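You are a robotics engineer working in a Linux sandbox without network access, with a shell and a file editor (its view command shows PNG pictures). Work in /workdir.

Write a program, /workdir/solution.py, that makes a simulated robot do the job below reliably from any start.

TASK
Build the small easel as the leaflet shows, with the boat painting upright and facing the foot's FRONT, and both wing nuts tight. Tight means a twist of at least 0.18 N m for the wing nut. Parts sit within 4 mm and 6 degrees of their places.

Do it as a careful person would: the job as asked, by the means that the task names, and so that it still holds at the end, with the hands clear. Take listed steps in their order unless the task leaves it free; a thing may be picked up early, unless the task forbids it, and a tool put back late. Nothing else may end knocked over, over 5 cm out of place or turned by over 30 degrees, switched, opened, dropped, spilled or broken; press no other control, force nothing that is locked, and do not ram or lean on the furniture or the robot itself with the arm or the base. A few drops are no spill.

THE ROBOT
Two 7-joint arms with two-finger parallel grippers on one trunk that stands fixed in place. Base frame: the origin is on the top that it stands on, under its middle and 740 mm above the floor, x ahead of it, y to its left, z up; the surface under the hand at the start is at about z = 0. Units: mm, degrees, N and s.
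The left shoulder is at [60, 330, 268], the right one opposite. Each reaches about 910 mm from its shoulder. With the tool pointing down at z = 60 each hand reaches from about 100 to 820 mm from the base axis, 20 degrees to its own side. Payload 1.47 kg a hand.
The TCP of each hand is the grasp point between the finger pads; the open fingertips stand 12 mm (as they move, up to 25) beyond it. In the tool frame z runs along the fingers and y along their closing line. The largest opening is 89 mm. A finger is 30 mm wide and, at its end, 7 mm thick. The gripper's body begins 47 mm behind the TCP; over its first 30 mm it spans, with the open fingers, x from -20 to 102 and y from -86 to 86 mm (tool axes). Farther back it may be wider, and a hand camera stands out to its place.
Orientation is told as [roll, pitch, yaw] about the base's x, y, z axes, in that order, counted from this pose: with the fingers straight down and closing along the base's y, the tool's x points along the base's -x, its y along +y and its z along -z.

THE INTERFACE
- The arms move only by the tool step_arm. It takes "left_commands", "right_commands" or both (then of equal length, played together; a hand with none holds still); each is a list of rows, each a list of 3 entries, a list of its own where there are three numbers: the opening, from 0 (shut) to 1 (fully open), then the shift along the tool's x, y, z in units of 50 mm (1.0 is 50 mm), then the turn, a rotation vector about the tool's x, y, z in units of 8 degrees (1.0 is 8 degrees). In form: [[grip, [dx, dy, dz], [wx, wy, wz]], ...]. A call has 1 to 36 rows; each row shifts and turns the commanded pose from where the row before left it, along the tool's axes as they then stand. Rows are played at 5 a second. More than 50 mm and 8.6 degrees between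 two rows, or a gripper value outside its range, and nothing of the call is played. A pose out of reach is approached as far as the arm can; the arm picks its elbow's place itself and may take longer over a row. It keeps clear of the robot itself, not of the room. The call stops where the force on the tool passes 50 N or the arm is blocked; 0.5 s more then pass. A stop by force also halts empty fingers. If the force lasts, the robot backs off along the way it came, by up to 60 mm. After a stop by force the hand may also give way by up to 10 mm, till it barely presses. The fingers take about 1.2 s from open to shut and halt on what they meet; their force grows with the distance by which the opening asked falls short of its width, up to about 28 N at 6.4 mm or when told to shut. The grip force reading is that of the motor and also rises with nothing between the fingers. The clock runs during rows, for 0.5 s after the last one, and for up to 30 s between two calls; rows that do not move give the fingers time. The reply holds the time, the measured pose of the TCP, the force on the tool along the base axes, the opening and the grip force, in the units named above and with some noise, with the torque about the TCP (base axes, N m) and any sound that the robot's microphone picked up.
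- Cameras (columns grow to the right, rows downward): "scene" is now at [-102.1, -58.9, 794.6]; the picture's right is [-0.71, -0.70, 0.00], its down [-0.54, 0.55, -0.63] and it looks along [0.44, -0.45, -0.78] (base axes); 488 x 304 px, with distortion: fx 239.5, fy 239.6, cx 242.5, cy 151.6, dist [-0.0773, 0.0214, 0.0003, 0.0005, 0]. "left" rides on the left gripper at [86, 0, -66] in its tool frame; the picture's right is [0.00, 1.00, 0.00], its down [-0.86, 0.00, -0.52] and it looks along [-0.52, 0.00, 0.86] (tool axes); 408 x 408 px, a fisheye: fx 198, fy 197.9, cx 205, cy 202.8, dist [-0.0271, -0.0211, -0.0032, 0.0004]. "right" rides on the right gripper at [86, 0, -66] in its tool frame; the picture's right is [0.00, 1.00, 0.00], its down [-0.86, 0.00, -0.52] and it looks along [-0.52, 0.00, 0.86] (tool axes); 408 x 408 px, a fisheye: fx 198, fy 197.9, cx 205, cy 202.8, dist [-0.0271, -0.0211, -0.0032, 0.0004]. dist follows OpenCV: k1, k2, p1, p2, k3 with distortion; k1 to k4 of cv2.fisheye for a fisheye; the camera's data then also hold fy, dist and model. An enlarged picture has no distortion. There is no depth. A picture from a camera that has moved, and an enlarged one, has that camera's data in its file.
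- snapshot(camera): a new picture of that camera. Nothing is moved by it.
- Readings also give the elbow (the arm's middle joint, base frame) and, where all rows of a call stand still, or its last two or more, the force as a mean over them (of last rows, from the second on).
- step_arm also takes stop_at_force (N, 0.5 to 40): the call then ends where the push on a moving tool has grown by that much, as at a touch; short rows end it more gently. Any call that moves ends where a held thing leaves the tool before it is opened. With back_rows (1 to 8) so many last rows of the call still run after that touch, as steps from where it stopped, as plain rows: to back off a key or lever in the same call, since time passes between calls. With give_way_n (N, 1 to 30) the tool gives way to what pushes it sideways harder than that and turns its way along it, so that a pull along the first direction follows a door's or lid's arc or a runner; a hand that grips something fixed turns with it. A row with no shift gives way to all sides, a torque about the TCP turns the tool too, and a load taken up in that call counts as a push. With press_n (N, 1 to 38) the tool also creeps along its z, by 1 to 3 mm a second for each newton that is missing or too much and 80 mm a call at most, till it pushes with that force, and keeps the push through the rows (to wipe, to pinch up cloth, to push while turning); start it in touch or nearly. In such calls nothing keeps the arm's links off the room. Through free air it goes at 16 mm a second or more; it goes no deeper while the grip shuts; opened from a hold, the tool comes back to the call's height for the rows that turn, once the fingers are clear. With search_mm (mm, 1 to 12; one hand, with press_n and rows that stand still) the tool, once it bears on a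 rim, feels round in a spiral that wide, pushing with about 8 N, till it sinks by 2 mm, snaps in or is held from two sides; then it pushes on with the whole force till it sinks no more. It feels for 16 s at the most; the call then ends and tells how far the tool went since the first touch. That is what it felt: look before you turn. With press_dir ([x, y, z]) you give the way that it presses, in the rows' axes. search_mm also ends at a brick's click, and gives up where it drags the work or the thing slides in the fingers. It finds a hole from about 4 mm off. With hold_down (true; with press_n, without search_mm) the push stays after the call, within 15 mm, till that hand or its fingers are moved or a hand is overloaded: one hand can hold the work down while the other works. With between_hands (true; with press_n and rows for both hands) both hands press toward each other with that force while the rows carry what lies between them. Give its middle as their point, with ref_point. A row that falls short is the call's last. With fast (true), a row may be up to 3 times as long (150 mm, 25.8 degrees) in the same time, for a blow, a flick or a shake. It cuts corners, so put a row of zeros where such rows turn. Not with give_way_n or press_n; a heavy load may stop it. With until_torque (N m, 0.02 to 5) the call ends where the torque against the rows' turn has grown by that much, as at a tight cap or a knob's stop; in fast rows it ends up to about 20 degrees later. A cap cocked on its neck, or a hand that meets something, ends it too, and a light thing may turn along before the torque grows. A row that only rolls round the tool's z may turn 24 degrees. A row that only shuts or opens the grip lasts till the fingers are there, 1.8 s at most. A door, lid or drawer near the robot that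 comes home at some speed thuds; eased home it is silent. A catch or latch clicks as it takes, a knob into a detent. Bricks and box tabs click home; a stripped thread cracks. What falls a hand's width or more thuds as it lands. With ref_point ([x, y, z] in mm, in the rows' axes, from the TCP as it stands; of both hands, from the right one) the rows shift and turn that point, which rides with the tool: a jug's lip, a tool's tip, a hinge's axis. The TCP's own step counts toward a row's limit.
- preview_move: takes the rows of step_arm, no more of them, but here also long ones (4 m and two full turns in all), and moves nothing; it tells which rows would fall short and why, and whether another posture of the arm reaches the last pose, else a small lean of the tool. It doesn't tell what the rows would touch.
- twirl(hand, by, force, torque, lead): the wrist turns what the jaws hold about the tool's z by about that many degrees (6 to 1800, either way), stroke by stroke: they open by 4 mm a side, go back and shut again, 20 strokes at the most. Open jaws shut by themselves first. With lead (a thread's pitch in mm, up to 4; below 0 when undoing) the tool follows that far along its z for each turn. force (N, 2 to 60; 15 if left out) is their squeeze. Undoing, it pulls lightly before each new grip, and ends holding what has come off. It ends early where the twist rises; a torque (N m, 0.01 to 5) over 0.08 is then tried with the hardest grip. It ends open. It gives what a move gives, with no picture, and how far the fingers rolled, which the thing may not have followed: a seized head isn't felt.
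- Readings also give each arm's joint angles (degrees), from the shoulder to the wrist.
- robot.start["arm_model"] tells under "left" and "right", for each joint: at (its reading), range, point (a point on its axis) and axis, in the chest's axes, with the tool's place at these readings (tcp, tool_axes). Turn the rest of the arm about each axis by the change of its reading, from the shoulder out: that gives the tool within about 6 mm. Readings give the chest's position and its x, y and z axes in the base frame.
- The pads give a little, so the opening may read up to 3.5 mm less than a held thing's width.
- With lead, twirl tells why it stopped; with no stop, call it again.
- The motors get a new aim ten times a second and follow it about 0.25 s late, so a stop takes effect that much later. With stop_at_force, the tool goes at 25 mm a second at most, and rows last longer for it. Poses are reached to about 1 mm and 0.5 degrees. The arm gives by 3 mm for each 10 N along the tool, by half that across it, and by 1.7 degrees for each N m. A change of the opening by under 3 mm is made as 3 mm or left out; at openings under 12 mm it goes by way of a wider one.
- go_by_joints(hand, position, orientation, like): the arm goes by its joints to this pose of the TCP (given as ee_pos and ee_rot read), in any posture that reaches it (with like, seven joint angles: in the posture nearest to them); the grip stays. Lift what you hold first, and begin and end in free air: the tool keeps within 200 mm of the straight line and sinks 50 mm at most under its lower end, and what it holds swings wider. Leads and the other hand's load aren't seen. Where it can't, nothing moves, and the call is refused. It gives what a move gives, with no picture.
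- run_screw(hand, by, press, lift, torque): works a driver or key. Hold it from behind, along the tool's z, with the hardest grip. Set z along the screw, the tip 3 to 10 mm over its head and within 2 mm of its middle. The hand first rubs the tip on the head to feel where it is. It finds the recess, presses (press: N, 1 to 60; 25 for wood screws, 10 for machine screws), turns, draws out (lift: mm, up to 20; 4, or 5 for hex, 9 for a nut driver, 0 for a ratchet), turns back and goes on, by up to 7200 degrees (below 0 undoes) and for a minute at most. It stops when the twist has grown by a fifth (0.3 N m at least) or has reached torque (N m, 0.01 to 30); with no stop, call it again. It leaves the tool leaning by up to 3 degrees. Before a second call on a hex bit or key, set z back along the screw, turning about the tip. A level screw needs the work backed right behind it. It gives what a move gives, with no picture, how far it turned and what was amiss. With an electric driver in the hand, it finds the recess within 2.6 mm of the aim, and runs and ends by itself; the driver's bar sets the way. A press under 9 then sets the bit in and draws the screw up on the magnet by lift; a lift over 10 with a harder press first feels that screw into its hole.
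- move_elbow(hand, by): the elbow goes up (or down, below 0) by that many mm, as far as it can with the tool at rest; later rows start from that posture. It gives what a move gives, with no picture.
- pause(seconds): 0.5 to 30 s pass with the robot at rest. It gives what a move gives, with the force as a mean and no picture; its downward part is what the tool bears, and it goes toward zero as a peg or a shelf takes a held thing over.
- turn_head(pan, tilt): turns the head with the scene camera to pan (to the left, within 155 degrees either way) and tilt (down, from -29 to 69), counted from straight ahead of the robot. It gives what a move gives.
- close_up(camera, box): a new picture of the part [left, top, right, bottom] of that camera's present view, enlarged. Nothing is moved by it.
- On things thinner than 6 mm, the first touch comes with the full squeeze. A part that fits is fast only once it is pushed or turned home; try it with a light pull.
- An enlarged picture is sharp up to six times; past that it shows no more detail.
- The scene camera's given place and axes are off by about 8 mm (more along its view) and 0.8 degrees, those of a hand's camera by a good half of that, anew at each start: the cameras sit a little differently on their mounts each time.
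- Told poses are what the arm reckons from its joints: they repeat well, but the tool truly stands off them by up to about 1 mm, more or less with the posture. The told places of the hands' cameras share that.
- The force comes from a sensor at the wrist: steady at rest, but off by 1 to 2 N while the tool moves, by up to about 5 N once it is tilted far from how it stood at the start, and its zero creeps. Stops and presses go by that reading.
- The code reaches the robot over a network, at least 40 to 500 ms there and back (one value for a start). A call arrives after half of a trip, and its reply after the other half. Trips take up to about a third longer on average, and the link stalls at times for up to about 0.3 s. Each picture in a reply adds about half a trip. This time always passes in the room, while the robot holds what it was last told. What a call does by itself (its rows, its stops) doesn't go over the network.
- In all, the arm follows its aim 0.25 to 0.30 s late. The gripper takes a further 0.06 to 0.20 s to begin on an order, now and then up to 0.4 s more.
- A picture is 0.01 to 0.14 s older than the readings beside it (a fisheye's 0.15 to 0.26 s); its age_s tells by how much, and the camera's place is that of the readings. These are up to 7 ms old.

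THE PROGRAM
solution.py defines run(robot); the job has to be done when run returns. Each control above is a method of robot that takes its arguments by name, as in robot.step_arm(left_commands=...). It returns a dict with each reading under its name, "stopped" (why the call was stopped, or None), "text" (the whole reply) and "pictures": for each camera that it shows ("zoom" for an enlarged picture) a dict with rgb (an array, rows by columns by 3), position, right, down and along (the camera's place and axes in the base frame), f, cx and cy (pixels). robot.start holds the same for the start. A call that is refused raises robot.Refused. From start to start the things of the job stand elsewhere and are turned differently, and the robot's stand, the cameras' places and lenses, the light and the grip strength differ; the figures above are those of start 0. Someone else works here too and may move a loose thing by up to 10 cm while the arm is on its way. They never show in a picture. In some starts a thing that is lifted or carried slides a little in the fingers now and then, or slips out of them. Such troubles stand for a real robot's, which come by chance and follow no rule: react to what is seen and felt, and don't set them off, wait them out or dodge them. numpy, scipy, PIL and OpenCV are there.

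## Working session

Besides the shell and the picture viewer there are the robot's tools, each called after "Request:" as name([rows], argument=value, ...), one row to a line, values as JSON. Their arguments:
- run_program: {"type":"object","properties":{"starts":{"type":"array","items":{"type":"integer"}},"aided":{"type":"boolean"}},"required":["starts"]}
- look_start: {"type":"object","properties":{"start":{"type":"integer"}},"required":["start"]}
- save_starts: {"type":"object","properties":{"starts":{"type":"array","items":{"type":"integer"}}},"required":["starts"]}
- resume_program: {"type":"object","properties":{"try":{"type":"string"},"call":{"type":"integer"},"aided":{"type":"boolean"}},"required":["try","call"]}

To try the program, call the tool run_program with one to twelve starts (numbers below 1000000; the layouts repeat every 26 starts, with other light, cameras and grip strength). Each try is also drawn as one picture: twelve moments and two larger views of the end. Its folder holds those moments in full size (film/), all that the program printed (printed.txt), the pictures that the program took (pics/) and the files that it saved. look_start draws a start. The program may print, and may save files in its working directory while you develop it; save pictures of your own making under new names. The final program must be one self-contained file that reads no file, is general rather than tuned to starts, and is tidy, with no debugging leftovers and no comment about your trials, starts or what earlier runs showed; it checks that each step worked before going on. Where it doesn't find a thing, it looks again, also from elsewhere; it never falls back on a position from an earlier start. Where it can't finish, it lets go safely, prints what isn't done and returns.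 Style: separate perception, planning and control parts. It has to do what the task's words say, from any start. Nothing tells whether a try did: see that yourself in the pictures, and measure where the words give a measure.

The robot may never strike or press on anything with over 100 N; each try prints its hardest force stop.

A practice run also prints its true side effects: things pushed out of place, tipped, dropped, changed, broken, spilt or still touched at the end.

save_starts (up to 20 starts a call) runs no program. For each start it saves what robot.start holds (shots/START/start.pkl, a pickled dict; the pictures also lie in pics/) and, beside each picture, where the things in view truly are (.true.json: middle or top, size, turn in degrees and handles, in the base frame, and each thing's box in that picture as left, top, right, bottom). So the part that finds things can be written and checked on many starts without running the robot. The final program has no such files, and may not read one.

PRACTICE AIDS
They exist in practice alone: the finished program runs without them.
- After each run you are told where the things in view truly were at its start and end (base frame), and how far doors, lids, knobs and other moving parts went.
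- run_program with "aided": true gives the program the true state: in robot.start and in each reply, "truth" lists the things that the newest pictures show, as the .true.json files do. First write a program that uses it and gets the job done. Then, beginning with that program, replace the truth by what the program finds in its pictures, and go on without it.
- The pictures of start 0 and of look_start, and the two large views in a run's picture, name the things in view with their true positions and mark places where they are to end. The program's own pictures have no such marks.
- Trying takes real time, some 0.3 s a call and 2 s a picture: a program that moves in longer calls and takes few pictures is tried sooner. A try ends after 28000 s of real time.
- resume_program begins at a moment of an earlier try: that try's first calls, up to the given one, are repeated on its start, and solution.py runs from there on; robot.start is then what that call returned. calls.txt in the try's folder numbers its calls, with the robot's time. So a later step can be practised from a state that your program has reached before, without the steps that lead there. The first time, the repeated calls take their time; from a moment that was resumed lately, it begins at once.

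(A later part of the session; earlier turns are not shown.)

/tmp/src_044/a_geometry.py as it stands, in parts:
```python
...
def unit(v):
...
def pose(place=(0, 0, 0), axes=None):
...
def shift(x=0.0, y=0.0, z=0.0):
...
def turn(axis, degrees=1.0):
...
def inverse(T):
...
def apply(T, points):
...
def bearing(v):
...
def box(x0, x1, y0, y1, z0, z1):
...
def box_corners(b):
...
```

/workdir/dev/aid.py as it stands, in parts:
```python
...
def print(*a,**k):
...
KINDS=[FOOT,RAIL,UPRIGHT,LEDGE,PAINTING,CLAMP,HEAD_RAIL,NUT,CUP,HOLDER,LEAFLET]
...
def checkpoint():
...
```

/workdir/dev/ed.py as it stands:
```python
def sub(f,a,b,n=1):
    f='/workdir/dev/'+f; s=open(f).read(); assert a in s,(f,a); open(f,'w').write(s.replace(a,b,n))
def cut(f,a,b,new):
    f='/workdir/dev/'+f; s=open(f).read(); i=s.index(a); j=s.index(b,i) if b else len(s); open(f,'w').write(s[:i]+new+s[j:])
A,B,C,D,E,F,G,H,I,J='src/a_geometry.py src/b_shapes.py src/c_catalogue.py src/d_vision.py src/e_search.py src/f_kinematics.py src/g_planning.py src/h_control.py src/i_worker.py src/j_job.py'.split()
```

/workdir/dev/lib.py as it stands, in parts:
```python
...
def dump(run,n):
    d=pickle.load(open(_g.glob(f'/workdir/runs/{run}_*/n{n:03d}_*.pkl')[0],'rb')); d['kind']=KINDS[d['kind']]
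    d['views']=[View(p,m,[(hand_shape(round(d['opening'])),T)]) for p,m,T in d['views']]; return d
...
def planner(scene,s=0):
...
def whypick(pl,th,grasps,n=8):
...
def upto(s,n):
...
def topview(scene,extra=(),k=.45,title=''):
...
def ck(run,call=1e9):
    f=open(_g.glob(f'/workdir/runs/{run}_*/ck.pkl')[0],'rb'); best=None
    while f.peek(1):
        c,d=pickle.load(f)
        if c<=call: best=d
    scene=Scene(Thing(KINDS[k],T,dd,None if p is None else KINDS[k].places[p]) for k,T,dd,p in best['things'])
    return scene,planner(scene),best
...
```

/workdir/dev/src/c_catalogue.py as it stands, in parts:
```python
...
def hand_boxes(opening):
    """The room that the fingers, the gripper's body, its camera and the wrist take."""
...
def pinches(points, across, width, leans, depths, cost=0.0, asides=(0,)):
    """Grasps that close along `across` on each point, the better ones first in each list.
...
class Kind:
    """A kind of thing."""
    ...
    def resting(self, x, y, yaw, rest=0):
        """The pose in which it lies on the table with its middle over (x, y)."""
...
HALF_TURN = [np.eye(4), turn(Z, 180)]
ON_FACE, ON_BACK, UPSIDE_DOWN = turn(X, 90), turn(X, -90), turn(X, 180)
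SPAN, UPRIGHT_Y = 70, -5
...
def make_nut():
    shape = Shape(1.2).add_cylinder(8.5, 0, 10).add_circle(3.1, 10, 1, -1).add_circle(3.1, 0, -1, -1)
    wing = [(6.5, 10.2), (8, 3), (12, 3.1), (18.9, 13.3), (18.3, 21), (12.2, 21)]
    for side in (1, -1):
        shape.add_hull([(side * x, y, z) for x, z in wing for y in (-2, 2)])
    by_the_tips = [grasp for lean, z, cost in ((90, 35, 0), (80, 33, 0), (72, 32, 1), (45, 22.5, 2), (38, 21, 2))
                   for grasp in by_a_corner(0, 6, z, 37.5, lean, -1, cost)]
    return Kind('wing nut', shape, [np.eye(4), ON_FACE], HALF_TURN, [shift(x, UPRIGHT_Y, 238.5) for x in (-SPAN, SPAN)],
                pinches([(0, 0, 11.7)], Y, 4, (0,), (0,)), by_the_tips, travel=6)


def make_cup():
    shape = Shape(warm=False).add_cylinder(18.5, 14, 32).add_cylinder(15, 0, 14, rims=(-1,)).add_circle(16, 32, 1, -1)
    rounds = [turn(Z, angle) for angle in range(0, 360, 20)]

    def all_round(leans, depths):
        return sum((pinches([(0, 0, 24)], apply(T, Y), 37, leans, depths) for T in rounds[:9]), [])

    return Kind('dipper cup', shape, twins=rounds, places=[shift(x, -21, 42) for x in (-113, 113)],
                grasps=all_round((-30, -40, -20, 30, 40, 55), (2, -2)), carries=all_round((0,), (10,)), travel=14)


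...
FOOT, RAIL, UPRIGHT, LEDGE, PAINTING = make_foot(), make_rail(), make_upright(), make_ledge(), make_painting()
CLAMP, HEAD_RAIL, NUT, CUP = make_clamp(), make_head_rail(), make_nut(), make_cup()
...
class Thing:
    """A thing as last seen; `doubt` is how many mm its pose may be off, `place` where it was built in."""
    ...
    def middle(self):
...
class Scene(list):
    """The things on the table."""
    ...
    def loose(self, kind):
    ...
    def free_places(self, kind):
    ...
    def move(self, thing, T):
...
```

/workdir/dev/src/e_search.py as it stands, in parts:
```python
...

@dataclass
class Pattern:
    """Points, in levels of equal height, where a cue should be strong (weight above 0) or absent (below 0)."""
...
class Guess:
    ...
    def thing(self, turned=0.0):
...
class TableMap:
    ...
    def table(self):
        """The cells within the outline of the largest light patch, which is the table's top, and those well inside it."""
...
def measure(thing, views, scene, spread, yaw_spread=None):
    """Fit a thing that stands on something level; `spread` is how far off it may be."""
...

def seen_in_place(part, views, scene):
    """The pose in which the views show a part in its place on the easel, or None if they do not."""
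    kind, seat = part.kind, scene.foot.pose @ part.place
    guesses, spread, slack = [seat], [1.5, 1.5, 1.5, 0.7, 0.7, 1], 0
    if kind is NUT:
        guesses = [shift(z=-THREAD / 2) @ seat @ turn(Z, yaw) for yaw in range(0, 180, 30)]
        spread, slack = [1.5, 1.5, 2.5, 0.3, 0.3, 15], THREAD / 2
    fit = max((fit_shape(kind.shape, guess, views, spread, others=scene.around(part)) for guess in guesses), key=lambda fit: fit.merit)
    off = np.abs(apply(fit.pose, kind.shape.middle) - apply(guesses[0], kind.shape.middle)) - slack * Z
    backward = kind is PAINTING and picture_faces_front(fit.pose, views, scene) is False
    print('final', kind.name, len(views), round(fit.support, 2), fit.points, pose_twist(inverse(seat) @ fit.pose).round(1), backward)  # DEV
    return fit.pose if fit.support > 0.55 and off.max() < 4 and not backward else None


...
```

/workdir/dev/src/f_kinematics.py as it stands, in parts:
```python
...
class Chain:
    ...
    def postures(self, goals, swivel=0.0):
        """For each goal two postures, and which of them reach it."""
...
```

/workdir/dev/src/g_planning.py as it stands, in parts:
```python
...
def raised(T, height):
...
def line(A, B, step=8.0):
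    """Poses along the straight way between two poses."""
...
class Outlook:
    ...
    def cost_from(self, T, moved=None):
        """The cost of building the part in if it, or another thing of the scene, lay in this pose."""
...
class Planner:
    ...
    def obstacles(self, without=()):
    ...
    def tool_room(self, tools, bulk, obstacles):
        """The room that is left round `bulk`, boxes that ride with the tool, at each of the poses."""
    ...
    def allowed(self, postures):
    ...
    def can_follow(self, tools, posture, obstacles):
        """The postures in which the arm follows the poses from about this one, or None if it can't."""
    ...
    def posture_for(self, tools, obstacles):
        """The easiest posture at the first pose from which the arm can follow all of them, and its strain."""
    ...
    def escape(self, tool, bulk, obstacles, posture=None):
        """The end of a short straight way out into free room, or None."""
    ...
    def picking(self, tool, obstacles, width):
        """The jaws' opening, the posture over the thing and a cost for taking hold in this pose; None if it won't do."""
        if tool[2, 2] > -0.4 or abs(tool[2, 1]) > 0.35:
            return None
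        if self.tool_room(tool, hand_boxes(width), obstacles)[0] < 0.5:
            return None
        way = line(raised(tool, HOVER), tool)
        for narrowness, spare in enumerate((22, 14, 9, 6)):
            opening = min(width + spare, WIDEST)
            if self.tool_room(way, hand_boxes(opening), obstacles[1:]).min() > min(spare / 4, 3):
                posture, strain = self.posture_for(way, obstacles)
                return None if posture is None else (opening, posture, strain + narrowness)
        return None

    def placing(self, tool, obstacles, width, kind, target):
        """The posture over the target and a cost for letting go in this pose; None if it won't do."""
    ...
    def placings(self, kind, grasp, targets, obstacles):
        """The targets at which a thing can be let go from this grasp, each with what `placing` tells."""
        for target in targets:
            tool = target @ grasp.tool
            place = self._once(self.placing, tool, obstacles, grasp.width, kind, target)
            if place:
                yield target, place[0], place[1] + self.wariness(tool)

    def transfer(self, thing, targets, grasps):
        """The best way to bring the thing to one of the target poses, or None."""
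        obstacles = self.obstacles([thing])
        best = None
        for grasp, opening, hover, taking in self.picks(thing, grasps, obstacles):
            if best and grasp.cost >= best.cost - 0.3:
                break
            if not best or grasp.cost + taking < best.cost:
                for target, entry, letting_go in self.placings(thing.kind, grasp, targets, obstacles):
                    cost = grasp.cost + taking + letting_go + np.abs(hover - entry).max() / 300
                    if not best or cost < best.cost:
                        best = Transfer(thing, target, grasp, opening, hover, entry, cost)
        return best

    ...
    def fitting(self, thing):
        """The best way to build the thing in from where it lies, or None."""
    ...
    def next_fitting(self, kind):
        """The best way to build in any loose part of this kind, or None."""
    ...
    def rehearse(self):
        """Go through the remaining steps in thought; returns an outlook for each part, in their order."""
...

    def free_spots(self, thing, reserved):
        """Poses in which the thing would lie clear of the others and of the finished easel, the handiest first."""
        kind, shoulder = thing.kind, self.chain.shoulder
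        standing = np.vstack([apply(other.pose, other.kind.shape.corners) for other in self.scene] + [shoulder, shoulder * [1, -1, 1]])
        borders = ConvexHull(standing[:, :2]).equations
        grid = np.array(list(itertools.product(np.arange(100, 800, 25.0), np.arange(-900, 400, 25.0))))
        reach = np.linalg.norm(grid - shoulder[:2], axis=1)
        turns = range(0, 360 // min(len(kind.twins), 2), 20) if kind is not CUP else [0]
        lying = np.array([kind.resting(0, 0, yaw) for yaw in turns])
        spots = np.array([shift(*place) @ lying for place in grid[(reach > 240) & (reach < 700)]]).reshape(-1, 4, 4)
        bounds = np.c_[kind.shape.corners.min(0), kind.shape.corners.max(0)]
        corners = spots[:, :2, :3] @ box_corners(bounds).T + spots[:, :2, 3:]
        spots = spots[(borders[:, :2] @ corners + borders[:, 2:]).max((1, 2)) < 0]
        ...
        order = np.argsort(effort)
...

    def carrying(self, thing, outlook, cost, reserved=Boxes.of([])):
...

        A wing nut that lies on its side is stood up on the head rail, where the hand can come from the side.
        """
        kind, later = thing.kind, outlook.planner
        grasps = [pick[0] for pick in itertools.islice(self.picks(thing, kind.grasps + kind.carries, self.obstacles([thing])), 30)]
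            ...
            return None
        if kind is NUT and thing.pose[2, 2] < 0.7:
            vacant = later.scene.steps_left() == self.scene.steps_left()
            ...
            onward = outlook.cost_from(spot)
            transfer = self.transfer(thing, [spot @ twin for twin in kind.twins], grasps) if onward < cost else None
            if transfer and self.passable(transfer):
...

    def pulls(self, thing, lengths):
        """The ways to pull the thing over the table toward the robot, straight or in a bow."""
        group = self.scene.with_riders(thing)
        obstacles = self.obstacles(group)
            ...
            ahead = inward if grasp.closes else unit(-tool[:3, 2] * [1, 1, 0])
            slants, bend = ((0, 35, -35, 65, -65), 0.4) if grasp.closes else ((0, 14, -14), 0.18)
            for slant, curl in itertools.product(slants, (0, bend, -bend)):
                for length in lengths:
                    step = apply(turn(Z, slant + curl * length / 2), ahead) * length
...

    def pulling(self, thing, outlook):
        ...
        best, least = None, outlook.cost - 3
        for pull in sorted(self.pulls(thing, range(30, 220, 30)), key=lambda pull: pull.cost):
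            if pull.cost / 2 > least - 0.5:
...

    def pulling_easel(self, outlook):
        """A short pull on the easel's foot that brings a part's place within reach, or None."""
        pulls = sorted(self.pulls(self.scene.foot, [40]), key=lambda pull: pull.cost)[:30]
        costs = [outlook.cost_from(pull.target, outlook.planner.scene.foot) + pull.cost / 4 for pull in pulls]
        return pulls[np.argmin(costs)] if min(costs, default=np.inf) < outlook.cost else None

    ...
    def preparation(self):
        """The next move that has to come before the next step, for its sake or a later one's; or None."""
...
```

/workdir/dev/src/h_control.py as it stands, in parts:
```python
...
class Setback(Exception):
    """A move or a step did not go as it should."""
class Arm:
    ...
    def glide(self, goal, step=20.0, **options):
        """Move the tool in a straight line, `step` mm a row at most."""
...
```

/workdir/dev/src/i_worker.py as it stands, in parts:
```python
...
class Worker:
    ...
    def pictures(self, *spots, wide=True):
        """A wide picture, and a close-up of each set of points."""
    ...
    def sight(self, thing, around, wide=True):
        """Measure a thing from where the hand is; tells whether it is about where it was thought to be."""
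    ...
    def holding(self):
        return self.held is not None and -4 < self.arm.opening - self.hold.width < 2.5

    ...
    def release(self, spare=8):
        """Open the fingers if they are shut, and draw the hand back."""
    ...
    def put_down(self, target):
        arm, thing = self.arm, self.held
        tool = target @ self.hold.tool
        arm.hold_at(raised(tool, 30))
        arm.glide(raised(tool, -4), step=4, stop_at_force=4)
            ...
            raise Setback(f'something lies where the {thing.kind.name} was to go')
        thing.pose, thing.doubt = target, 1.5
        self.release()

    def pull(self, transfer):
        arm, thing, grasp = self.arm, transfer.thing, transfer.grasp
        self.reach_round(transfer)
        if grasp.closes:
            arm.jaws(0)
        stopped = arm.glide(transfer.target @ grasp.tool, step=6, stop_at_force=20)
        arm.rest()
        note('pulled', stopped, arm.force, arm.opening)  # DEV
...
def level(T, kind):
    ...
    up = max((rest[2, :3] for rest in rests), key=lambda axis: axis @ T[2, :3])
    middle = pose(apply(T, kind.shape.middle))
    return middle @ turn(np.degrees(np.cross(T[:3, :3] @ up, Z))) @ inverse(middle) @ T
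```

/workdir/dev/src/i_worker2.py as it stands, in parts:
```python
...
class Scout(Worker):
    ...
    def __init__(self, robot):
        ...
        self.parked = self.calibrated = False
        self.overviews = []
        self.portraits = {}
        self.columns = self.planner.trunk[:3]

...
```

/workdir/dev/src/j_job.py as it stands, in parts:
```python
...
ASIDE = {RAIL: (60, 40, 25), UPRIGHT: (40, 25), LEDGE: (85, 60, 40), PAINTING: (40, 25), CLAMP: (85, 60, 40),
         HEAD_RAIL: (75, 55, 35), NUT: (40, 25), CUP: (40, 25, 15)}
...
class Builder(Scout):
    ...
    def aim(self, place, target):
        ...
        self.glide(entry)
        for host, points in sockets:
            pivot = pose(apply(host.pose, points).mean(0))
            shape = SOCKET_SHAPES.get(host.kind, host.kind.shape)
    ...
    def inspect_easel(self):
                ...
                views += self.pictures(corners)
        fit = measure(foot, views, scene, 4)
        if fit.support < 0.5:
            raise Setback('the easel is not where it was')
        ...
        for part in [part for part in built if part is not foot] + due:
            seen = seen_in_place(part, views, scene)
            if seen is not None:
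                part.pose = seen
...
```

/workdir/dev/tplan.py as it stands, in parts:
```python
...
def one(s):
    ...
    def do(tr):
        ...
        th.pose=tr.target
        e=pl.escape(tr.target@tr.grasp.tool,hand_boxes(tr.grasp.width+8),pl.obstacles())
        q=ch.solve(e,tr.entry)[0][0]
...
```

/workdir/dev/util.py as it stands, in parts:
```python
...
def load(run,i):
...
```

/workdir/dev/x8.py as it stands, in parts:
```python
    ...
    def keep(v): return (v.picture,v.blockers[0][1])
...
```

View /tmp/a.png

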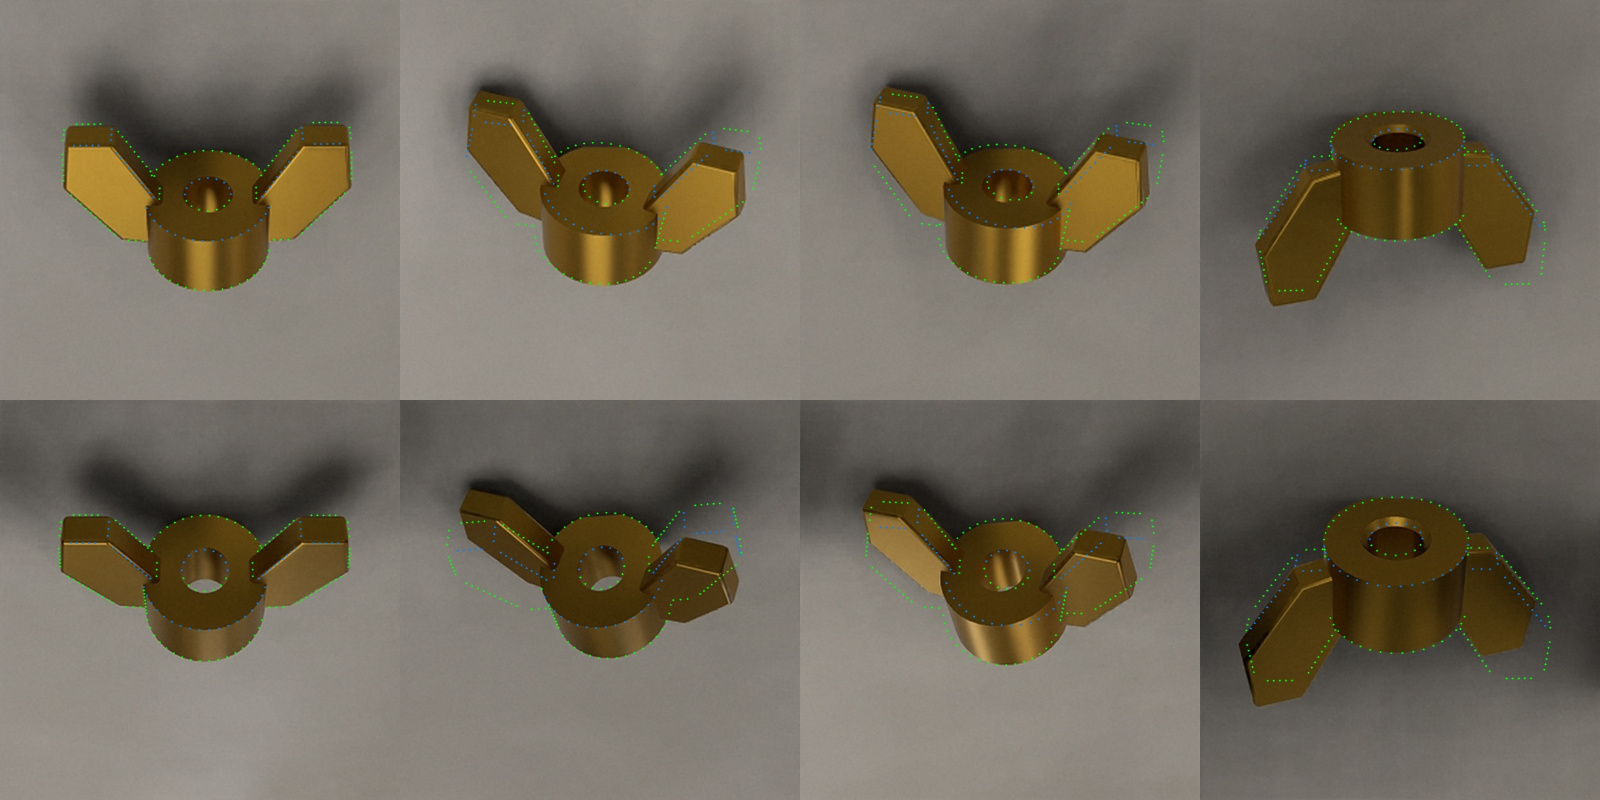

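```bash
cd /workdir/runs/045_start133 && grep -n "socket.*ledge\|plan dipper\|closed 3\|doubtful\|recogn" log.txt | cut -c1-160; python - <<'E'
import cv2,numpy as np,glob,re
ns=[int(m) for m in re.findall(r'socket#(\d+) ledge',open('log.txt').read())]
ims=[cv2.imread(glob.glob(f'n{n:03d}_*.jpg')[0]) for n in ns[1:]]
print([i.shape for i in ims])
ims=[cv2.resize(i,None,fx=380/i.shape[0],fy=380/i.shape[0]) for i in ims]
cv2.imwrite('/tmp/a.png',np.hstack(ims[:3]))
E
```

```text
70:[354] socket#31 ledge sup 0.99 n 406 [-0.2  -0.6   0.25  0.17  0.03 -0.05]
147:doubtful wing nut 0.0
148:doubtful dipper cup 0.59
149:   recognise [('dipper cup', 0, 0.69)] -> none
150:   recognise [('dipper cup', 0, 0.64)] -> none
151:   recognise [('dipper cup', 0, 0.61)] -> none
200:[758] plan dipper cup 1.0 1.35 59 [ 62.  10.   0. 132. -52.  33. -77.] [ 14.  -2.   0. 142. -44.  46. -65.]
203:[774] closed 36.4 [ 1.9 -0.4  1.3] [-0.08 -0.88 -0.84 -0.57 -0.09 -1.15]
204:[782] socket#65 ledge sup 0.98 n 241 [ 0.58  0.84  0.88 -0.01 -0.06 -0.23]
212:[794] plan dipper cup 1.0 2.34 59 [ 57.  11.   0. 125.  -1.  74.  -2.] [-19.  62.   0.  41.  22.  98.  48.]
215:[808] closed 36.8 [1.9 1.6 1.5] [ 0.93 -0.5  -1.37 -0.38 -0.12 -0.84]
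216:[816] socket#71 ledge sup 0.00 n 0 [ 0.  0. -0.  0.  0.  0.]
220:doubtful dipper cup 0.6
231:[864] plan dipper cup 1.0 2.54 59 [ 51.  10.   0. 126.   6.  73.   9.] [-19.  62.   0.  41.  22.  97.  48.]
234:[880] closed 34.4 [2.1 1.3 1.4] [ 0.58  0.44 -0.15  0.53  0.09  0.72]
235:[886] socket#74 ledge sup 0.00 n 0 [ 0.  0. -0.  0.  0.  0.]
249:[929] plan dipper cup 1.0 2.98 59 [ 63.   9.   0. 128.  -9.  72. -13.] [-19.  62.   0.  41.  22.  97.  48.]
252:[944] closed 34.0 [1.8 0.6 1.6] [ 0.6  -0.66 -0.51 -0.34  0.02 -0.47]
253:[951] socket#77 ledge sup 0.00 n 0 [-0.  0. -0.  0.  0.  0.]
257:doubtful dipper cup 0.61
268:[999] plan dipper cup 2.0 3.09 59 [ 38.  12.   0. 128.  24.  75.  24.] [-24.  53.   0.  61.  36.  87.  56.]
271:[1015] closed 36.0 [1.8 1.7 2.7] [ 0.66  0.52 -0.3   0.47 -0.14  0.67]
272:[1027] socket#80 ledge sup 1.00 n 138 [-0.83  0.94 -0.19  0.03 -0.03  0.3 ]
293:   recognise [('painting', 0, 1.0)] -> none
294:   recognise [('painting', 0, 1.0)] -> none
295:   recognise [('painting', 0, 1.0)] -> none
320:   recognise [('painting', 0, 1.0)] -> none
321:   recognise [('painting', 0, 1.0)] -> none
322:   recognise [('painting', 0, 1.0)] -> none
336:   recognise [('painting', 0, 1.0)] -> none
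337:   recognise [('painting', 0, 1.0)] -> none
338:   recognise [('painting', 0, 1.0)] -> noneTraceback (most recent call last):
  File "<stdin>", line 3, in <module>
IndexError: list index out of range
```

View /tmp/a.png

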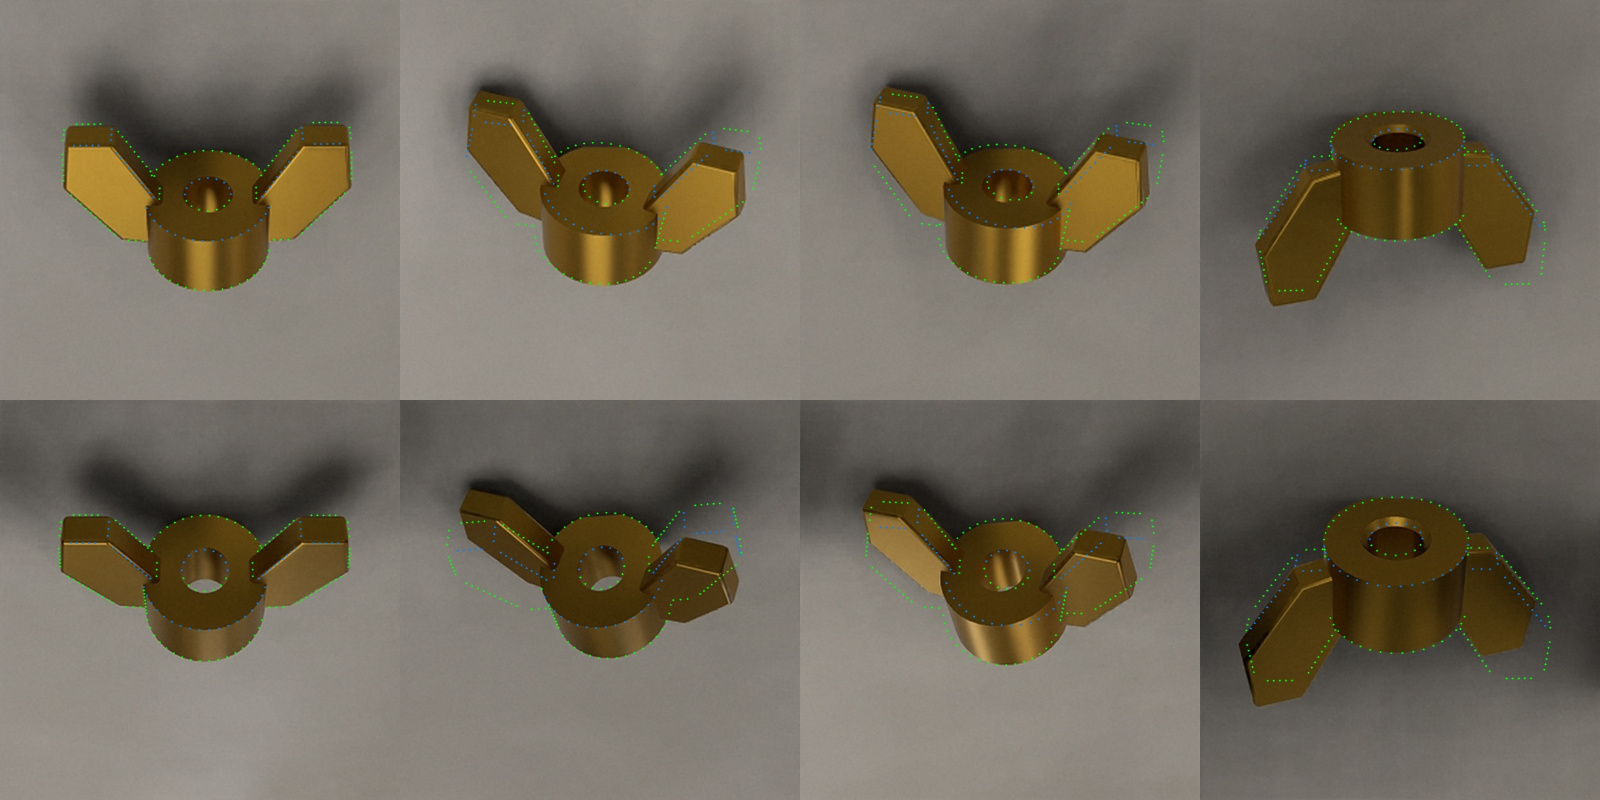

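```bash
cd /workdir/dev && python - <<'E'
from lib import *
scene,pl,d=ck('045_start135'[:3]) if 0 else (None,None,None)
import glob
def ck2(run,call=1e9):
    f=open(f'/workdir/runs/{run}/ck.pkl','rb'); best=None
    while f.peek(1):
        c,d=pickle.load(f)
        if c<=call: best=d
    scene=Scene(Thing(KINDS[k],T,dd,None if p is None else KINDS[k].places[p]) for k,T,dd,p in best['things'])
    return scene,planner(scene),best
scene,pl,d=ck2('045_start135',722)
for t in scene: print(t.kind.name,t.middle.round(),t.doubt)
out=pl.rehearse(); o=list(out.values())[0]; print(o.cost)
foot=scene.foot
P=list(pl.pulls(foot,[40])); print(len(P))
whypick(pl,foot,FOOT.pulls,24)
for p in sorted(P,key=lambda p:p.cost)[:30]: print(round(p.cost,1),(p.target[:3,3]-foot.pose[:3,3]).round(),round(bearing(p.target[:3,0])-bearing(foot.pose[:3,0])),o.cost_from(p.target,o.planner.scene.foot))
cv2.imwrite('/tmp/a.png',topview(scene,k=.7))
E
```

```text
leaflet [ 444. -592.  107.] 5.0
ledge [ 626. -224.   53.] 0.5
upright [ 696. -222.  126.] 0.5
back rail [ 641. -299.   16.] 0.5
canvas clamp [ 628. -231.  178.] 0.5
upright [ 560. -254.  124.] 0.5
head rail [ 628. -240.  226.] 0.5
foot [ 629. -244.   22.] 0.5
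holder [ 374. -199.   14.] 1.5
painting [ 627. -223.  116.] 0.5
wing nut [ 562. -254.  244.] 0.5
wing nut [ 697. -221.  244.] 0.5
dipper cup [340.  96.  16.] 1.5
dipper cup [ 516. -248.   57.] 0.5
inf
104
  pick 0.2 [-70. -92.  30.] lean 5 None [(-23.4, 'upright', 11), (-19.8, 'canvas clamp', 11)] [ 19.  48.   0.  79.  -6.  53. 100.] True [15.]
  pick 0.2 [-70. -92.  30.] lean -5 None [(0.3, 'canvas clamp', 10), (4.8, 'table', 0)] [ 19.  48.   0.  79.  -6.  53. -80.] True [15.]
  pick 0.2 [-70.  92.  30.] lean 5 None [(-17.4, 'canvas clamp', 11), (-9.6, 'upright', 11)] [  -0.   51.    0.   74.    6.   56. -106.] True [40.]
  pick 0.2 [-70.  92.  30.] lean -5 0.0 [(4.8, 'table', 4), (8.5, 'back rail', 0)] [-0. 51.  0. 74.  6. 56. 74.] True [40.]
  pick 0.2 [ 70. -92.  30.] lean 5 None [(-21.6, 'upright', 11), (-19.4, 'canvas clamp', 11)] [ 20.  25.   0. 119.  -8.  36. 104.] True [24.]
  pick 0.2 [ 70. -92.  30.] lean -5 3.0 [(1.6, 'canvas clamp', 10), (4.8, 'table', 0)] [ 20.  25.   0. 119.  -8.  36. -76.] True [24.]
  pick 0.2 [70. 92. 30.] lean 5 None [(-18.6, 'canvas clamp', 11), (-11.5, 'upright', 11)] [  -3.   27.    0.  115.    8.   39. -112.] True [39.]
  pick 0.2 [70. 92. 30.] lean -5 0.0 [(4.8, 'table', 4), (8.0, 'back rail', 0)] [ -3.  28.   0. 115.   8.  39.  68.] True [39.]
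  pick 1.0 [-70. -97.  33.] lean 20 None [(-17.1, 'canvas clamp', 11), (-12.7, 'painting', 11)] [ 24.  51.   0.  74. -23.  61. 113.] True [40.]
  pick 1.0 [-70. -97.  33.] lean -20 0.0 [(4.8, 'table', 0), (24.9, 'ledge', 0)] [ 24.  51.   0.  74. -23.  61. -67.] True [40.]
  pick 1.0 [-70.  97.  33.] lean 20 0.0 [(4.8, 'table', 0), (6.7, 'canvas clamp', 11)] [  -5.   56.    0.   65.   21.   67. -118.] True [40.]
  pick 1.0 [-70.  97.  33.] lean -20 0.0 [(4.8, 'table', 4), (8.6, 'back rail', 0)] [-5. 56.  0. 64. 21. 67. 62.] True [40.]
  pick 1.0 [ 70. -97.  33.] lean 20 None [(-16.5, 'canvas clamp', 11), (-11.6, 'painting', 11)] [ 26.  28.   0. 115. -28.  46. 124.] True [40.]
  pick 1.0 [ 70. -97.  33.] lean -20 0.0 [(4.8, 'table', 0), (27.1, 'ledge', 0)] [ 26.  28.   0. 115. -28.  46. -56.] True [40.]
  pick 1.0 [70. 97. 33.] lean 20 0.0 [(4.8, 'table', 0), (5.5, 'canvas clamp', 11)] [  -9.   31.    0.  108.   24.   51. -129.] True [40.]
  pick 1.0 [70. 97. 33.] lean -20 0.0 [(4.8, 'table', 4), (8.1, 'back rail', 0)] [ -9.  31.   0. 108.  24.  51.  51.] True [40.]
  pick 1.8 [ -70. -101.   33.] lean 35 0.0 [(4.7, 'table', 4), (10.3, 'canvas clamp', 11)] [ 29.  57.   0.  66. -35.  72. 122.] True [40.]
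  pick 1.8 [ -70. -101.   33.] lean -35 0.0 [(4.7, 'table', 0), (25.0, 'ledge', 0)] [ 29.  57.   0.  66. -35.  72. -58.] True [40.]
  pick 1.8 [-70. 101.  33.] lean 35 0.0 [(4.7, 'table', 0), (8.7, 'back rail', 4)] [ -11.   66.    0.   50.   32.   81. -123.] True [40.]
  pick 1.8 [-70. 101.  33.] lean -35 0.0 [(4.7, 'table', 4), (8.7, 'back rail', 0)] [-11.  66.   0.  50.  32.  81.  57.] True [40.]
  pick 1.8 [  70. -101.   33.] lean 35 0.8 [(4.7, 'table', 4), (11.5, 'canvas clamp', 11)] [ 32.  33.   0. 108. -39.  59. 136.] True [40.]
  pick 1.8 [  70. -101.   33.] lean -35 0.0 [(4.7, 'table', 0), (27.2, 'ledge', 0)] [ 32.  33.   0. 108. -39.  59. -44.] True [40.]
  pick 1.8 [ 70. 101.  33.] lean 35 1.0 [(4.7, 'table', 0), (8.2, 'back rail', 4)] [ -15.   38.    0.   99.   34.   65. -138.] True [40.]
  pick 1.8 [ 70. 101.  33.] lean -35 0.0 [(4.7, 'table', 4), (8.2, 'back rail', 0)] [-15.  38.   0.  99.  34.  65.  42.] True [40.]
0.9 [-40.  -6.   0.] 0 inf
0.9 [-40.  -6.   0.] 0 inf
1.6 [-38. -11.  -0.] 16 inf
1.6 [-40.  -0.  -0.] 344 inf
1.6 [-29. -28.   0.] 0 inf
1.6 [-36.  18.   0.] 0 inf
1.6 [-11. -38.   0.] 0 inf
1.6 [-22.  33.   0.] 0 inf
1.6 [-38. -11.  -0.] 16 inf
1.6 [-40.  -0.  -0.] 344 inf
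1.6 [-29. -28.   0.] 0 inf
1.6 [-36.  18.   0.] 0 inf
1.6 [-11. -38.   0.] 0 inf
1.6 [-22.  33.   0.] 0 inf
1.7 [-40.  -6.   0.] 0 inf
1.7 [-40.  -6.   0.] 0 inf
1.7 [-40.  -6.   0.] 0 inf
1.7 [-40.  -6.   0.] 0 inf
1.7 [-40.  -6.   0.] 0 inf
2.3 [-25. -31.  -0.] 16 inf
2.3 [-33. -23.  -0.] 344 inf
2.3 [-38.  13.  -0.] 16 inf
2.3 [-33.  23.  -0.] 344 inf
2.3 [-17. -36.  -0.] 344 inf
2.3 [-27.  30.  -0.] 16 inf
2.3 [-25. -31.  -0.] 16 inf
2.3 [-33. -23.  -0.] 344 inf
2.3 [-38.  13.  -0.] 16 inf
2.3 [-33.  23.  -0.] 344 inf
2.3 [-17. -36.  -0.] 344 inf
```

View /tmp/a.png

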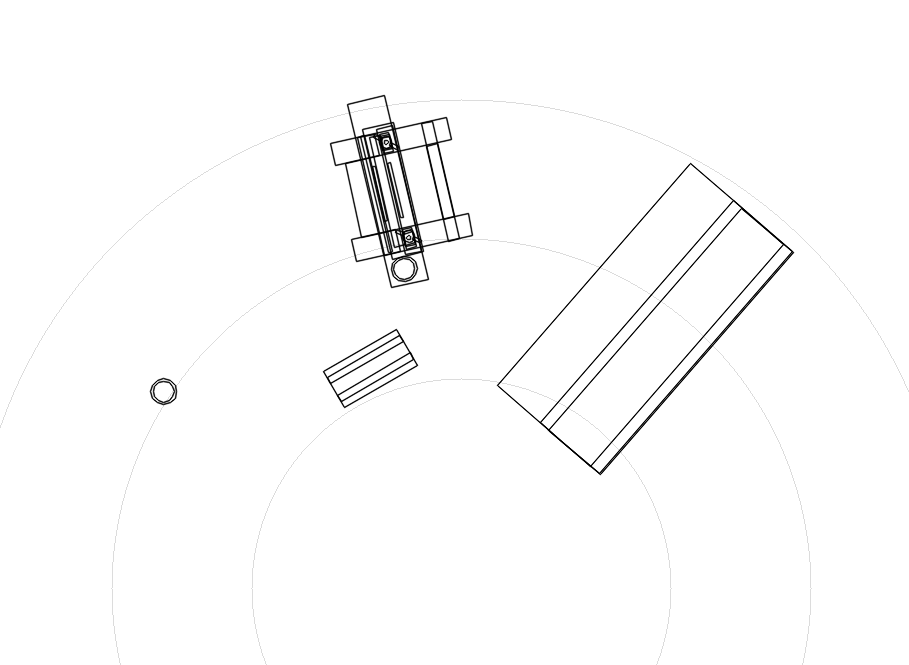

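```bash
cd /workdir/dev && python - <<'E'
from ed import *
s=open('lib.py').read()
s=s.replace("""f=open(_g.glob(f'/workdir/runs/{run}_*/ck.pkl')[0],'rb'); best=None""","""f=open(_g.glob(f'/workdir/runs/{run}*/ck.pkl')[0],'rb'); best=None""").replace("runs/{run}_*/n{n:03d}","runs/{run}*/n{n:03d}")
open('lib.py','w').write(s)
E
python - <<'E'
from lib import *
scene,pl,d=ck('045_start135',722)
cup=scene.loose(CUP)[0]; ob=pl.obstacles([cup]); T=scene.foot.pose@scene.free_places(CUP)[0]; print(scene.free_places(CUP)[0][:3,3])
for lean in(-20,-25,-30,-35,-40,-50,-60,-70,30,40,55,70):
  for depth in(-2,):
    row=''
    for az in range(0,360,10):
        g=pinches([(0,0,24)],apply(turn(Z,az),Y),37,[lean],[depth])[0]
        tool=T@g.tool
        way=line(raised(tool,36),tool)
        r=min(pl.tool_room(way,hand_boxes(37),ob[1:]).min(),pl.tool_room(tool,hand_boxes(45),ob)[0])
        if r<0.3: row+='  . '; continue
        q,st=pl.posture_for(way,ob)
        if q is None:
            Q,ok=pl.chain.postures(way[0]); row+='  r ' if not ok.any() else ('  a ' if pl.allowed(Q[ok]).any() else '  l ')
        else:
            p=pl.placing(tool,ob,37,CUP,T); row+='%3.0f '%st if p else '  e '
    print('%4d'%lean,row)
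print('    ',''.join('%3d '%a for a in range(0,360,10)))
print(pinches([(0,0,24)],Y,37,[-30],[0])[0].tool.round(2))
E
```

```text
[-113.  -21.   42.]
 -20   .   .   .   .   .   .   .   .   .   .   .   .   .   .   .   .   .   .   .   .   .   .   .   .   .   .   .   .   .   .   .   .   .   .   .   . 
 -25   r   r   .   .   .   .   .   .   .   .   .   .   .   .   .   .   .   .   .   .   .   .   .   .   .   .   .   .   .   .   .   .   .   .   .   r 
 -30   r   r   r   r   r   r   .   .   .   .   .   .   .   .   .   .   .   .   .   .   .   .   .   .   .   .   .   .   .   .   .   .   r   r   r   r 
 -35   r   r   r   r   r   r   .   .   .   .   .   .   .   .   .   .   .   .   .   .   .   .   .   .   .   .   .   .   .   .   .   r   r   r   r   r 
 -40   r   r   r   r   r   r   .   .   .   .   .   .   .   .   .   .   .   .   .   .   .   .   .   .   .   .   .   .   .   .   .   r   r   r   r   r 
 -50   r   r   r   r   .   .   .   .   .   .   .   .   .   .   .   .   .   .   .   .   .   .   .   .   .   .   .   .   .   .   r   r   r   r   r   r 
 -60   .   .   .   .   .   .   .   .   .   .   .   .   .   .   .   .   .   .   .   .   .   .   .   .   .   .   .   .   .   .   .   .   .   .   .   . 
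 -70   .   .   .   .   .   .   .   .   .   .   .   .   .   .   .   .   .   .   .   .   .   .   .   .   .   .   .   .   .   .   .   .   .   .   .   . 
  30   .   .   .   .   .   .   .   .   .   .   .   .   .   .   .   .   .   .   .   .   .   .   .   .   .   .   .   .   .   .   .   .   .   .   .   . 
  40   .   .   .   .   .   .   .   .   .   .   .   .   .   .   .   .   .   .   .   .   .   .   .   .   .   .   .   .   .   .   .   .   .   .   .   . 
  55   .   .   .   .   .   .   .   .   .   .   .   .   .   .   .   .   .   .   .   .   .   .   .   .   .   .   .   .   .   .   .   .   .   .   .   . 
  70   .   .   .   .   .   .   .   .   .   .   .   .   .   .   .   .   .   .   .   .   .   .   .   .   .   .   .   .   .   .   .   .   .   .   .   . 
       0  10  20  30  40  50  60  70  80  90 100 110 120 130 140 150 160 170 180 190 200 210 220 230 240 250 260 270 280 290 300 310 320 330 340 350 
[[ -0.87   0.     0.5  -12.08]
 [  0.     1.     0.     0.  ]
 [ -0.5    0.    -0.87  44.92]
 [  0.     0.     0.     1.  ]]
```

```bash
cd /workdir/dev && python - <<'E'
from ed import *
S='src/i_worker2.py'
cut(C,"    by_the_tips = [grasp for lean","\n\n\ndef make_cup","""    rests = [np.eye(4), ON_FACE, ON_FACE @ turn(Z, 20.5), ON_FACE @ turn(Z, -20.5), turn(X, 120.6)]
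    nut = Kind('wing nut', shape, rests, HALF_TURN, [shift(x, UPRIGHT_Y, 238.5) for x in (-SPAN, SPAN)],
               pinches([(0, 0, 11.7)], Y, 4, (0,), (0,)), travel=6)
    for lying in (nut.resting(0, 0, 0, rest) for rest in range(1, len(rests))):
        by_the_tips = pinches([(0, apply(lying, 17 * Z)[1], 1.5)], X, 37.3, (0,), (0,))
        nut.carries += [replace(grasp, tool=inverse(lying) @ grasp.tool) for grasp in by_the_tips]
    return nut""")
sub(G,"if tool[2, 2] > -0.4 or abs(tool[2, 1]) > 0.35:","if tool[2, 2] > -0.4 or abs(tool[2, 1]) > 0.15:")
sub(G,"""@dataclass
class Transfer:""","""def letting_go(kind, grasp, target):
    \"\"\"The tool's pose for leaving a thing in the target pose.

    A wing nut that was taken from the side is left tipped on its rim, from where it falls upright.
    \"\"\"
    tool = target @ grasp.tool
    if kind is not NUT or tool[2, 2] < -0.4:
        return tool
    rim = pose(target[:3, 3] + 8.5 * tool[:3, 2])
    return rim @ turn(np.cross(Z, tool[:3, 2]), 32) @ inverse(rim) @ tool


@dataclass
class Transfer:""")
sub(G,"""            tool = target @ grasp.tool
            place =""","""            tool = letting_go(kind, grasp, target)
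            place =""")
sub(G,"""                for target, entry, letting_go in self.placings(thing.kind, grasp, targets, obstacles):
                    cost = grasp.cost + taking + letting_go +""","""                for target, entry, leaving in self.placings(thing.kind, grasp, targets, obstacles):
                    cost = grasp.cost + taking + leaving +""")
sub(G,"def free_spots(self, thing, reserved):","def free_spots(self, thing, reserved, rest):")
sub(G,"lying = np.array([kind.resting(0, 0, yaw) for yaw in turns])","lying = np.array([kind.resting(0, 0, yaw, rest) for yaw in turns])")
cut(G,"        A wing nut that lies on its side is stood up on the head rail","        kind, later","""        A wing nut that lies with its wings down can only be turned onto its side at first.
        \"\"\"
""")
cut(G,"        if kind is NUT and thing.pose[2, 2] < 0.7:","            transfer = self.transfer(thing, [spot","""        overturned = kind is NUT and thing.pose[2, 2] < -0.3
        best = None
        for spot in self.free_spots(thing, reserved, int(overturned)) if grasps else ():
            onward = 0 if overturned else outlook.cost_from(spot)
""")
# pulls of the easel
sub(G,"""    def pulls(self, thing, lengths):
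        \"\"\"The ways to pull the thing over the table toward the robot, straight or in a bow.\"\"\"
""","""    def pulls(self, thing, lengths, bends):
        \"\"\"The ways to pull the thing over the table toward the robot, straight or in a bow of so many degrees a mm.\"\"\"
""")
sub(G,"""            slants, bend = ((0, 35, -35, 65, -65), 0.4) if grasp.closes else ((0, 14, -14), 0.18)
            for slant, curl in itertools.product(slants, (0, bend, -bend)):
""","""            slants, share = ((0, 35, -35, 65, -65), 1) if grasp.closes else ((0, 14, -14), 0.45)
            for slant, curl in itertools.product(slants, share * np.array(bends)):
""")
sub(G,"self.pulls(thing, range(30, 220, 30))","self.pulls(thing, range(30, 220, 30), (0, 0.4, -0.4))")
cut(G,"        pulls = sorted(self.pulls(self.scene.foot, [40])","        return pulls[np","""        pulls = list(self.pulls(self.scene.foot, [42], (0, 0.3, -0.3, 0.58, -0.58)))
        costs = [outlook.cost_from(pull.target, outlook.planner.scene.foot) + pull.cost / 4 for pull in pulls]
""")
# control
sub(I,"-4 < self.arm.opening - self.hold.width < 2.5","-min(6, self.hold.width / 2) < self.arm.opening - self.hold.width < 2.5")
sub(I,"        tool = target @ self.hold.tool\n        arm.hold_at","        tool = letting_go(thing.kind, self.hold, target)\n        arm.hold_at")
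sub(I,"""        thing.pose, thing.doubt = target, 1.5
        self.release()
""","""        thing.pose, thing.doubt = target, 1.5
        self.release()
        self.check_landing(thing)

    def check_landing(self, thing):
        \"\"\"See how a thing has come to rest that was let go on the table.\"\"\"
        thing.doubt = 4.0
        if not self.sight(thing, self.arm.tool[:3, 3]):
            raise Setback(f'the {thing.kind.name} does not lie as it was meant to')
""")
sub(I,"""        thing.pose, thing.doubt = target, 1.5
        self.release()
        self.check_landing(thing)

    def check_landing(self, thing):
        \"\"\"See how a thing has come to rest that was let go on the table.\"\"\"
        thing.doubt = 4.0
""","""        thing.pose, thing.doubt = target, 1.0
        self.release()
        thing.doubt = 4.0
""")
cut(I,"    middle = pose(apply(T, kind.shape.middle))",None,"""    middle, axis = pose(apply(T, kind.shape.middle)), np.cross(T[:3, :3] @ up, Z)
    return middle @ turn(unit(axis), np.degrees(np.arcsin(np.linalg.norm(axis)))) @ inverse(middle) @ T
""")
cut(J,"        views = []\n        for side in (1, -1):","        for host, points in sockets:\n            pivot","""        spots = [apply(host.pose, point) + box_corners(box(-20, 20, -20, 20, -20, 14)) for host, points in sockets for point in points]
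        views = []
        for side in (1, -1):
            for offset, rise in itertools.product(ASIDE[kind], (10, -8)):
                aside = raised(entry, rise) @ shift(y=side * offset)
                way = line(arm.tool, aside)
                if (self.planner.tool_room(way, self.bulk, obstacles).min() > 3
                        and self.planner.can_follow(way, arm.posture, obstacles) is not None):
                    self.glide(aside)
                    views += self.pictures(*spots, wide=False)
                    break
        self.glide(entry)
        views = views or self.pictures(*spots, wide=False)
""")
sub(J,"""            seen = seen_in_place(part, views, scene)
""","""            seen = seen_in_place(part, views, scene, 0.65 if part in due else 0.35)
""")
sub(J,"        fit = measure(foot, views, scene, 4)\n","        keep('inspect', views)  # DEV\n        fit = measure(foot, views, scene, 4)\n")
sub(E,"def seen_in_place(part, views, scene):","def seen_in_place(part, views, scene, least):")
sub(E,"fit.support > 0.55 and off.max()","fit.support > least and off.max()")
s=open('aid.py').read()
s+='''def keep(tag,views):
    import pickle; checkpoint()
    pickle.dump(dict(call=_calls[0],views=[(v.picture,v.mount,v.blockers[0][1] if v.blockers else None) for v in views],opening=_B[0].arm.opening),open(f'k{_calls[0]:04d}_{tag}.pkl','wb'))
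'''
open('aid.py','w').write(s)
s=open('tplan.py').read()
s=s.replace("e=pl.escape(tr.target@tr.grasp.tool,","e=pl.escape(letting_go(th.kind,tr.grasp,tr.target),")
open('tplan.py','w').write(s)
E
python - <<'E'
from lib import *
scene,pl,d=ck('045_start135',722)
t0=time.time(); p=pl.preparation(); foot=scene.foot
print(time.time()-t0,round(p.cost,1),(p.target[:3,3]-foot.pose[:3,3]).round(),round(bearing(p.target[:3,0])-bearing(foot.pose[:3,0])),p.grasp.tool[:3,3]); scene.move(foot,p.target); print(pl.next_fitting(CUP).cost)
for s in (0,1,4,6,7,12,15,16,17):
    scene,pl=upto(s,7); t0=time.time()
    for n in range(3):
        p=pl.preparation()
        if p is None: break
        print(s,p.thing.kind.name,p.thing.middle.round(),p.target[:3,3].round(),round(p.cost,1),p.hover.round(),p.entry.round(),round(time.time()-t0)); p.thing.pose=p.target
    print('   ',[round(pl.fitting(t).cost,1) if pl.fitting(t) else None for t in scene.loose(NUT)])
E
```

```text
62.51900863647461 1.6 [-39. -15.   0.] 24 [-70.    91.58  29.84]
0.7396319199542356
0 wing nut [ 590. -140.    8.] [ 500. -150.    0.] 2.8 [ 20.  29.   0. 103.   0.  48.  13.] [ 45.  33.   0. 109. -52.  79. 145.] 5
    [np.float64(0.9), np.float64(0.8)]
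1 wing nut [259.  84.   9.] [275.  75.   0.] 3.4 [ 65.  11.   0. 129.   0.  39. -68.] [  45.   47.    0.   82.   30.  101. -153.] 4
    [np.float64(0.3), np.float64(0.5)]
4 wing nut [377.  98.   8.] [350. 100.   0.] 7.6 [  54.   22.    0.  114.   -0.   44. -158.] [ 30.  36.   0. 134. -66. -53.  11.] 6
    [np.float64(0.6), np.float64(0.4)]
6 wing nut [296.  26.   9.] [300.  75.   0.] 5.2 [ 56.   6.   0. 137.   0.  37. 101.] [ 32.  32.   0. 147. -59. -57.   2.] 5
6 wing nut [386.  94.   9.] [375.  50.   0.] 2.5 [ 52.  23.   0. 112.   0.  45.  80.] [ 73.  29.   0. 115. -61.  71. 143.] 10
    [np.float64(0.3), np.float64(0.3)]
7 wing nut [320.  44.   8.] [325.  50.   0.] 5.8 [  56.   10.    0.  132.   -0.   38. -128.] [  28.   65.   35.   58.   -6.  117. -149.] 4
    [np.float64(0.4), np.float64(0.7)]
12 wing nut [265. -31.   9.] [325.  50.   0.] 5.5 [ 56.  -4.   0. 149.  -0.  35. -49.] [  28.   65.   35.   58.   -6.  117. -149.] 4
12 wing nut [408.  62.   9.] [400.  50.   0.] 15.9 [ 31.  53.  35.  71. 150. -65.   9.] [ 76.  37.   0. 131.  74. -54. -13.] 8
    [np.float64(0.2), np.float64(0.1)]
15 wing nut [350.  32.   9.] [325.  75.   0.] 3.1 [ 51.  13.   0. 128.   0.  40.  38.] [  37.   44.    0.   88.   39.   94. -147.] 5
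    [np.float64(0.3), np.float64(0.4)]
16 wing nut [355. -59.   9.] [400. -75.   0.] 17.9 [ 16.  29.  35. 110. 158. -48.   3.] [ 63.  59. -35.  70.  11. 115. 156.] 6
16 wing nut [442.  -7.   8.] [450. -25.   0.] 6.8 [ 40.  19.   0. 119.  -0.  42.  -9.] [ 26.  30.   0. 153. -23. -61.  -1.] 12
    [np.float64(0.3), np.float64(0.3)]
17 wing nut [438.  94.   9.] [375.  25.   0.] 4.6 [ 49.  29.   0. 103.  -0.  48. -84.] [ 62.  56.   0.  67. -25. 110. 155.] 6
    [np.float64(0.4), np.float64(0.5)]
```

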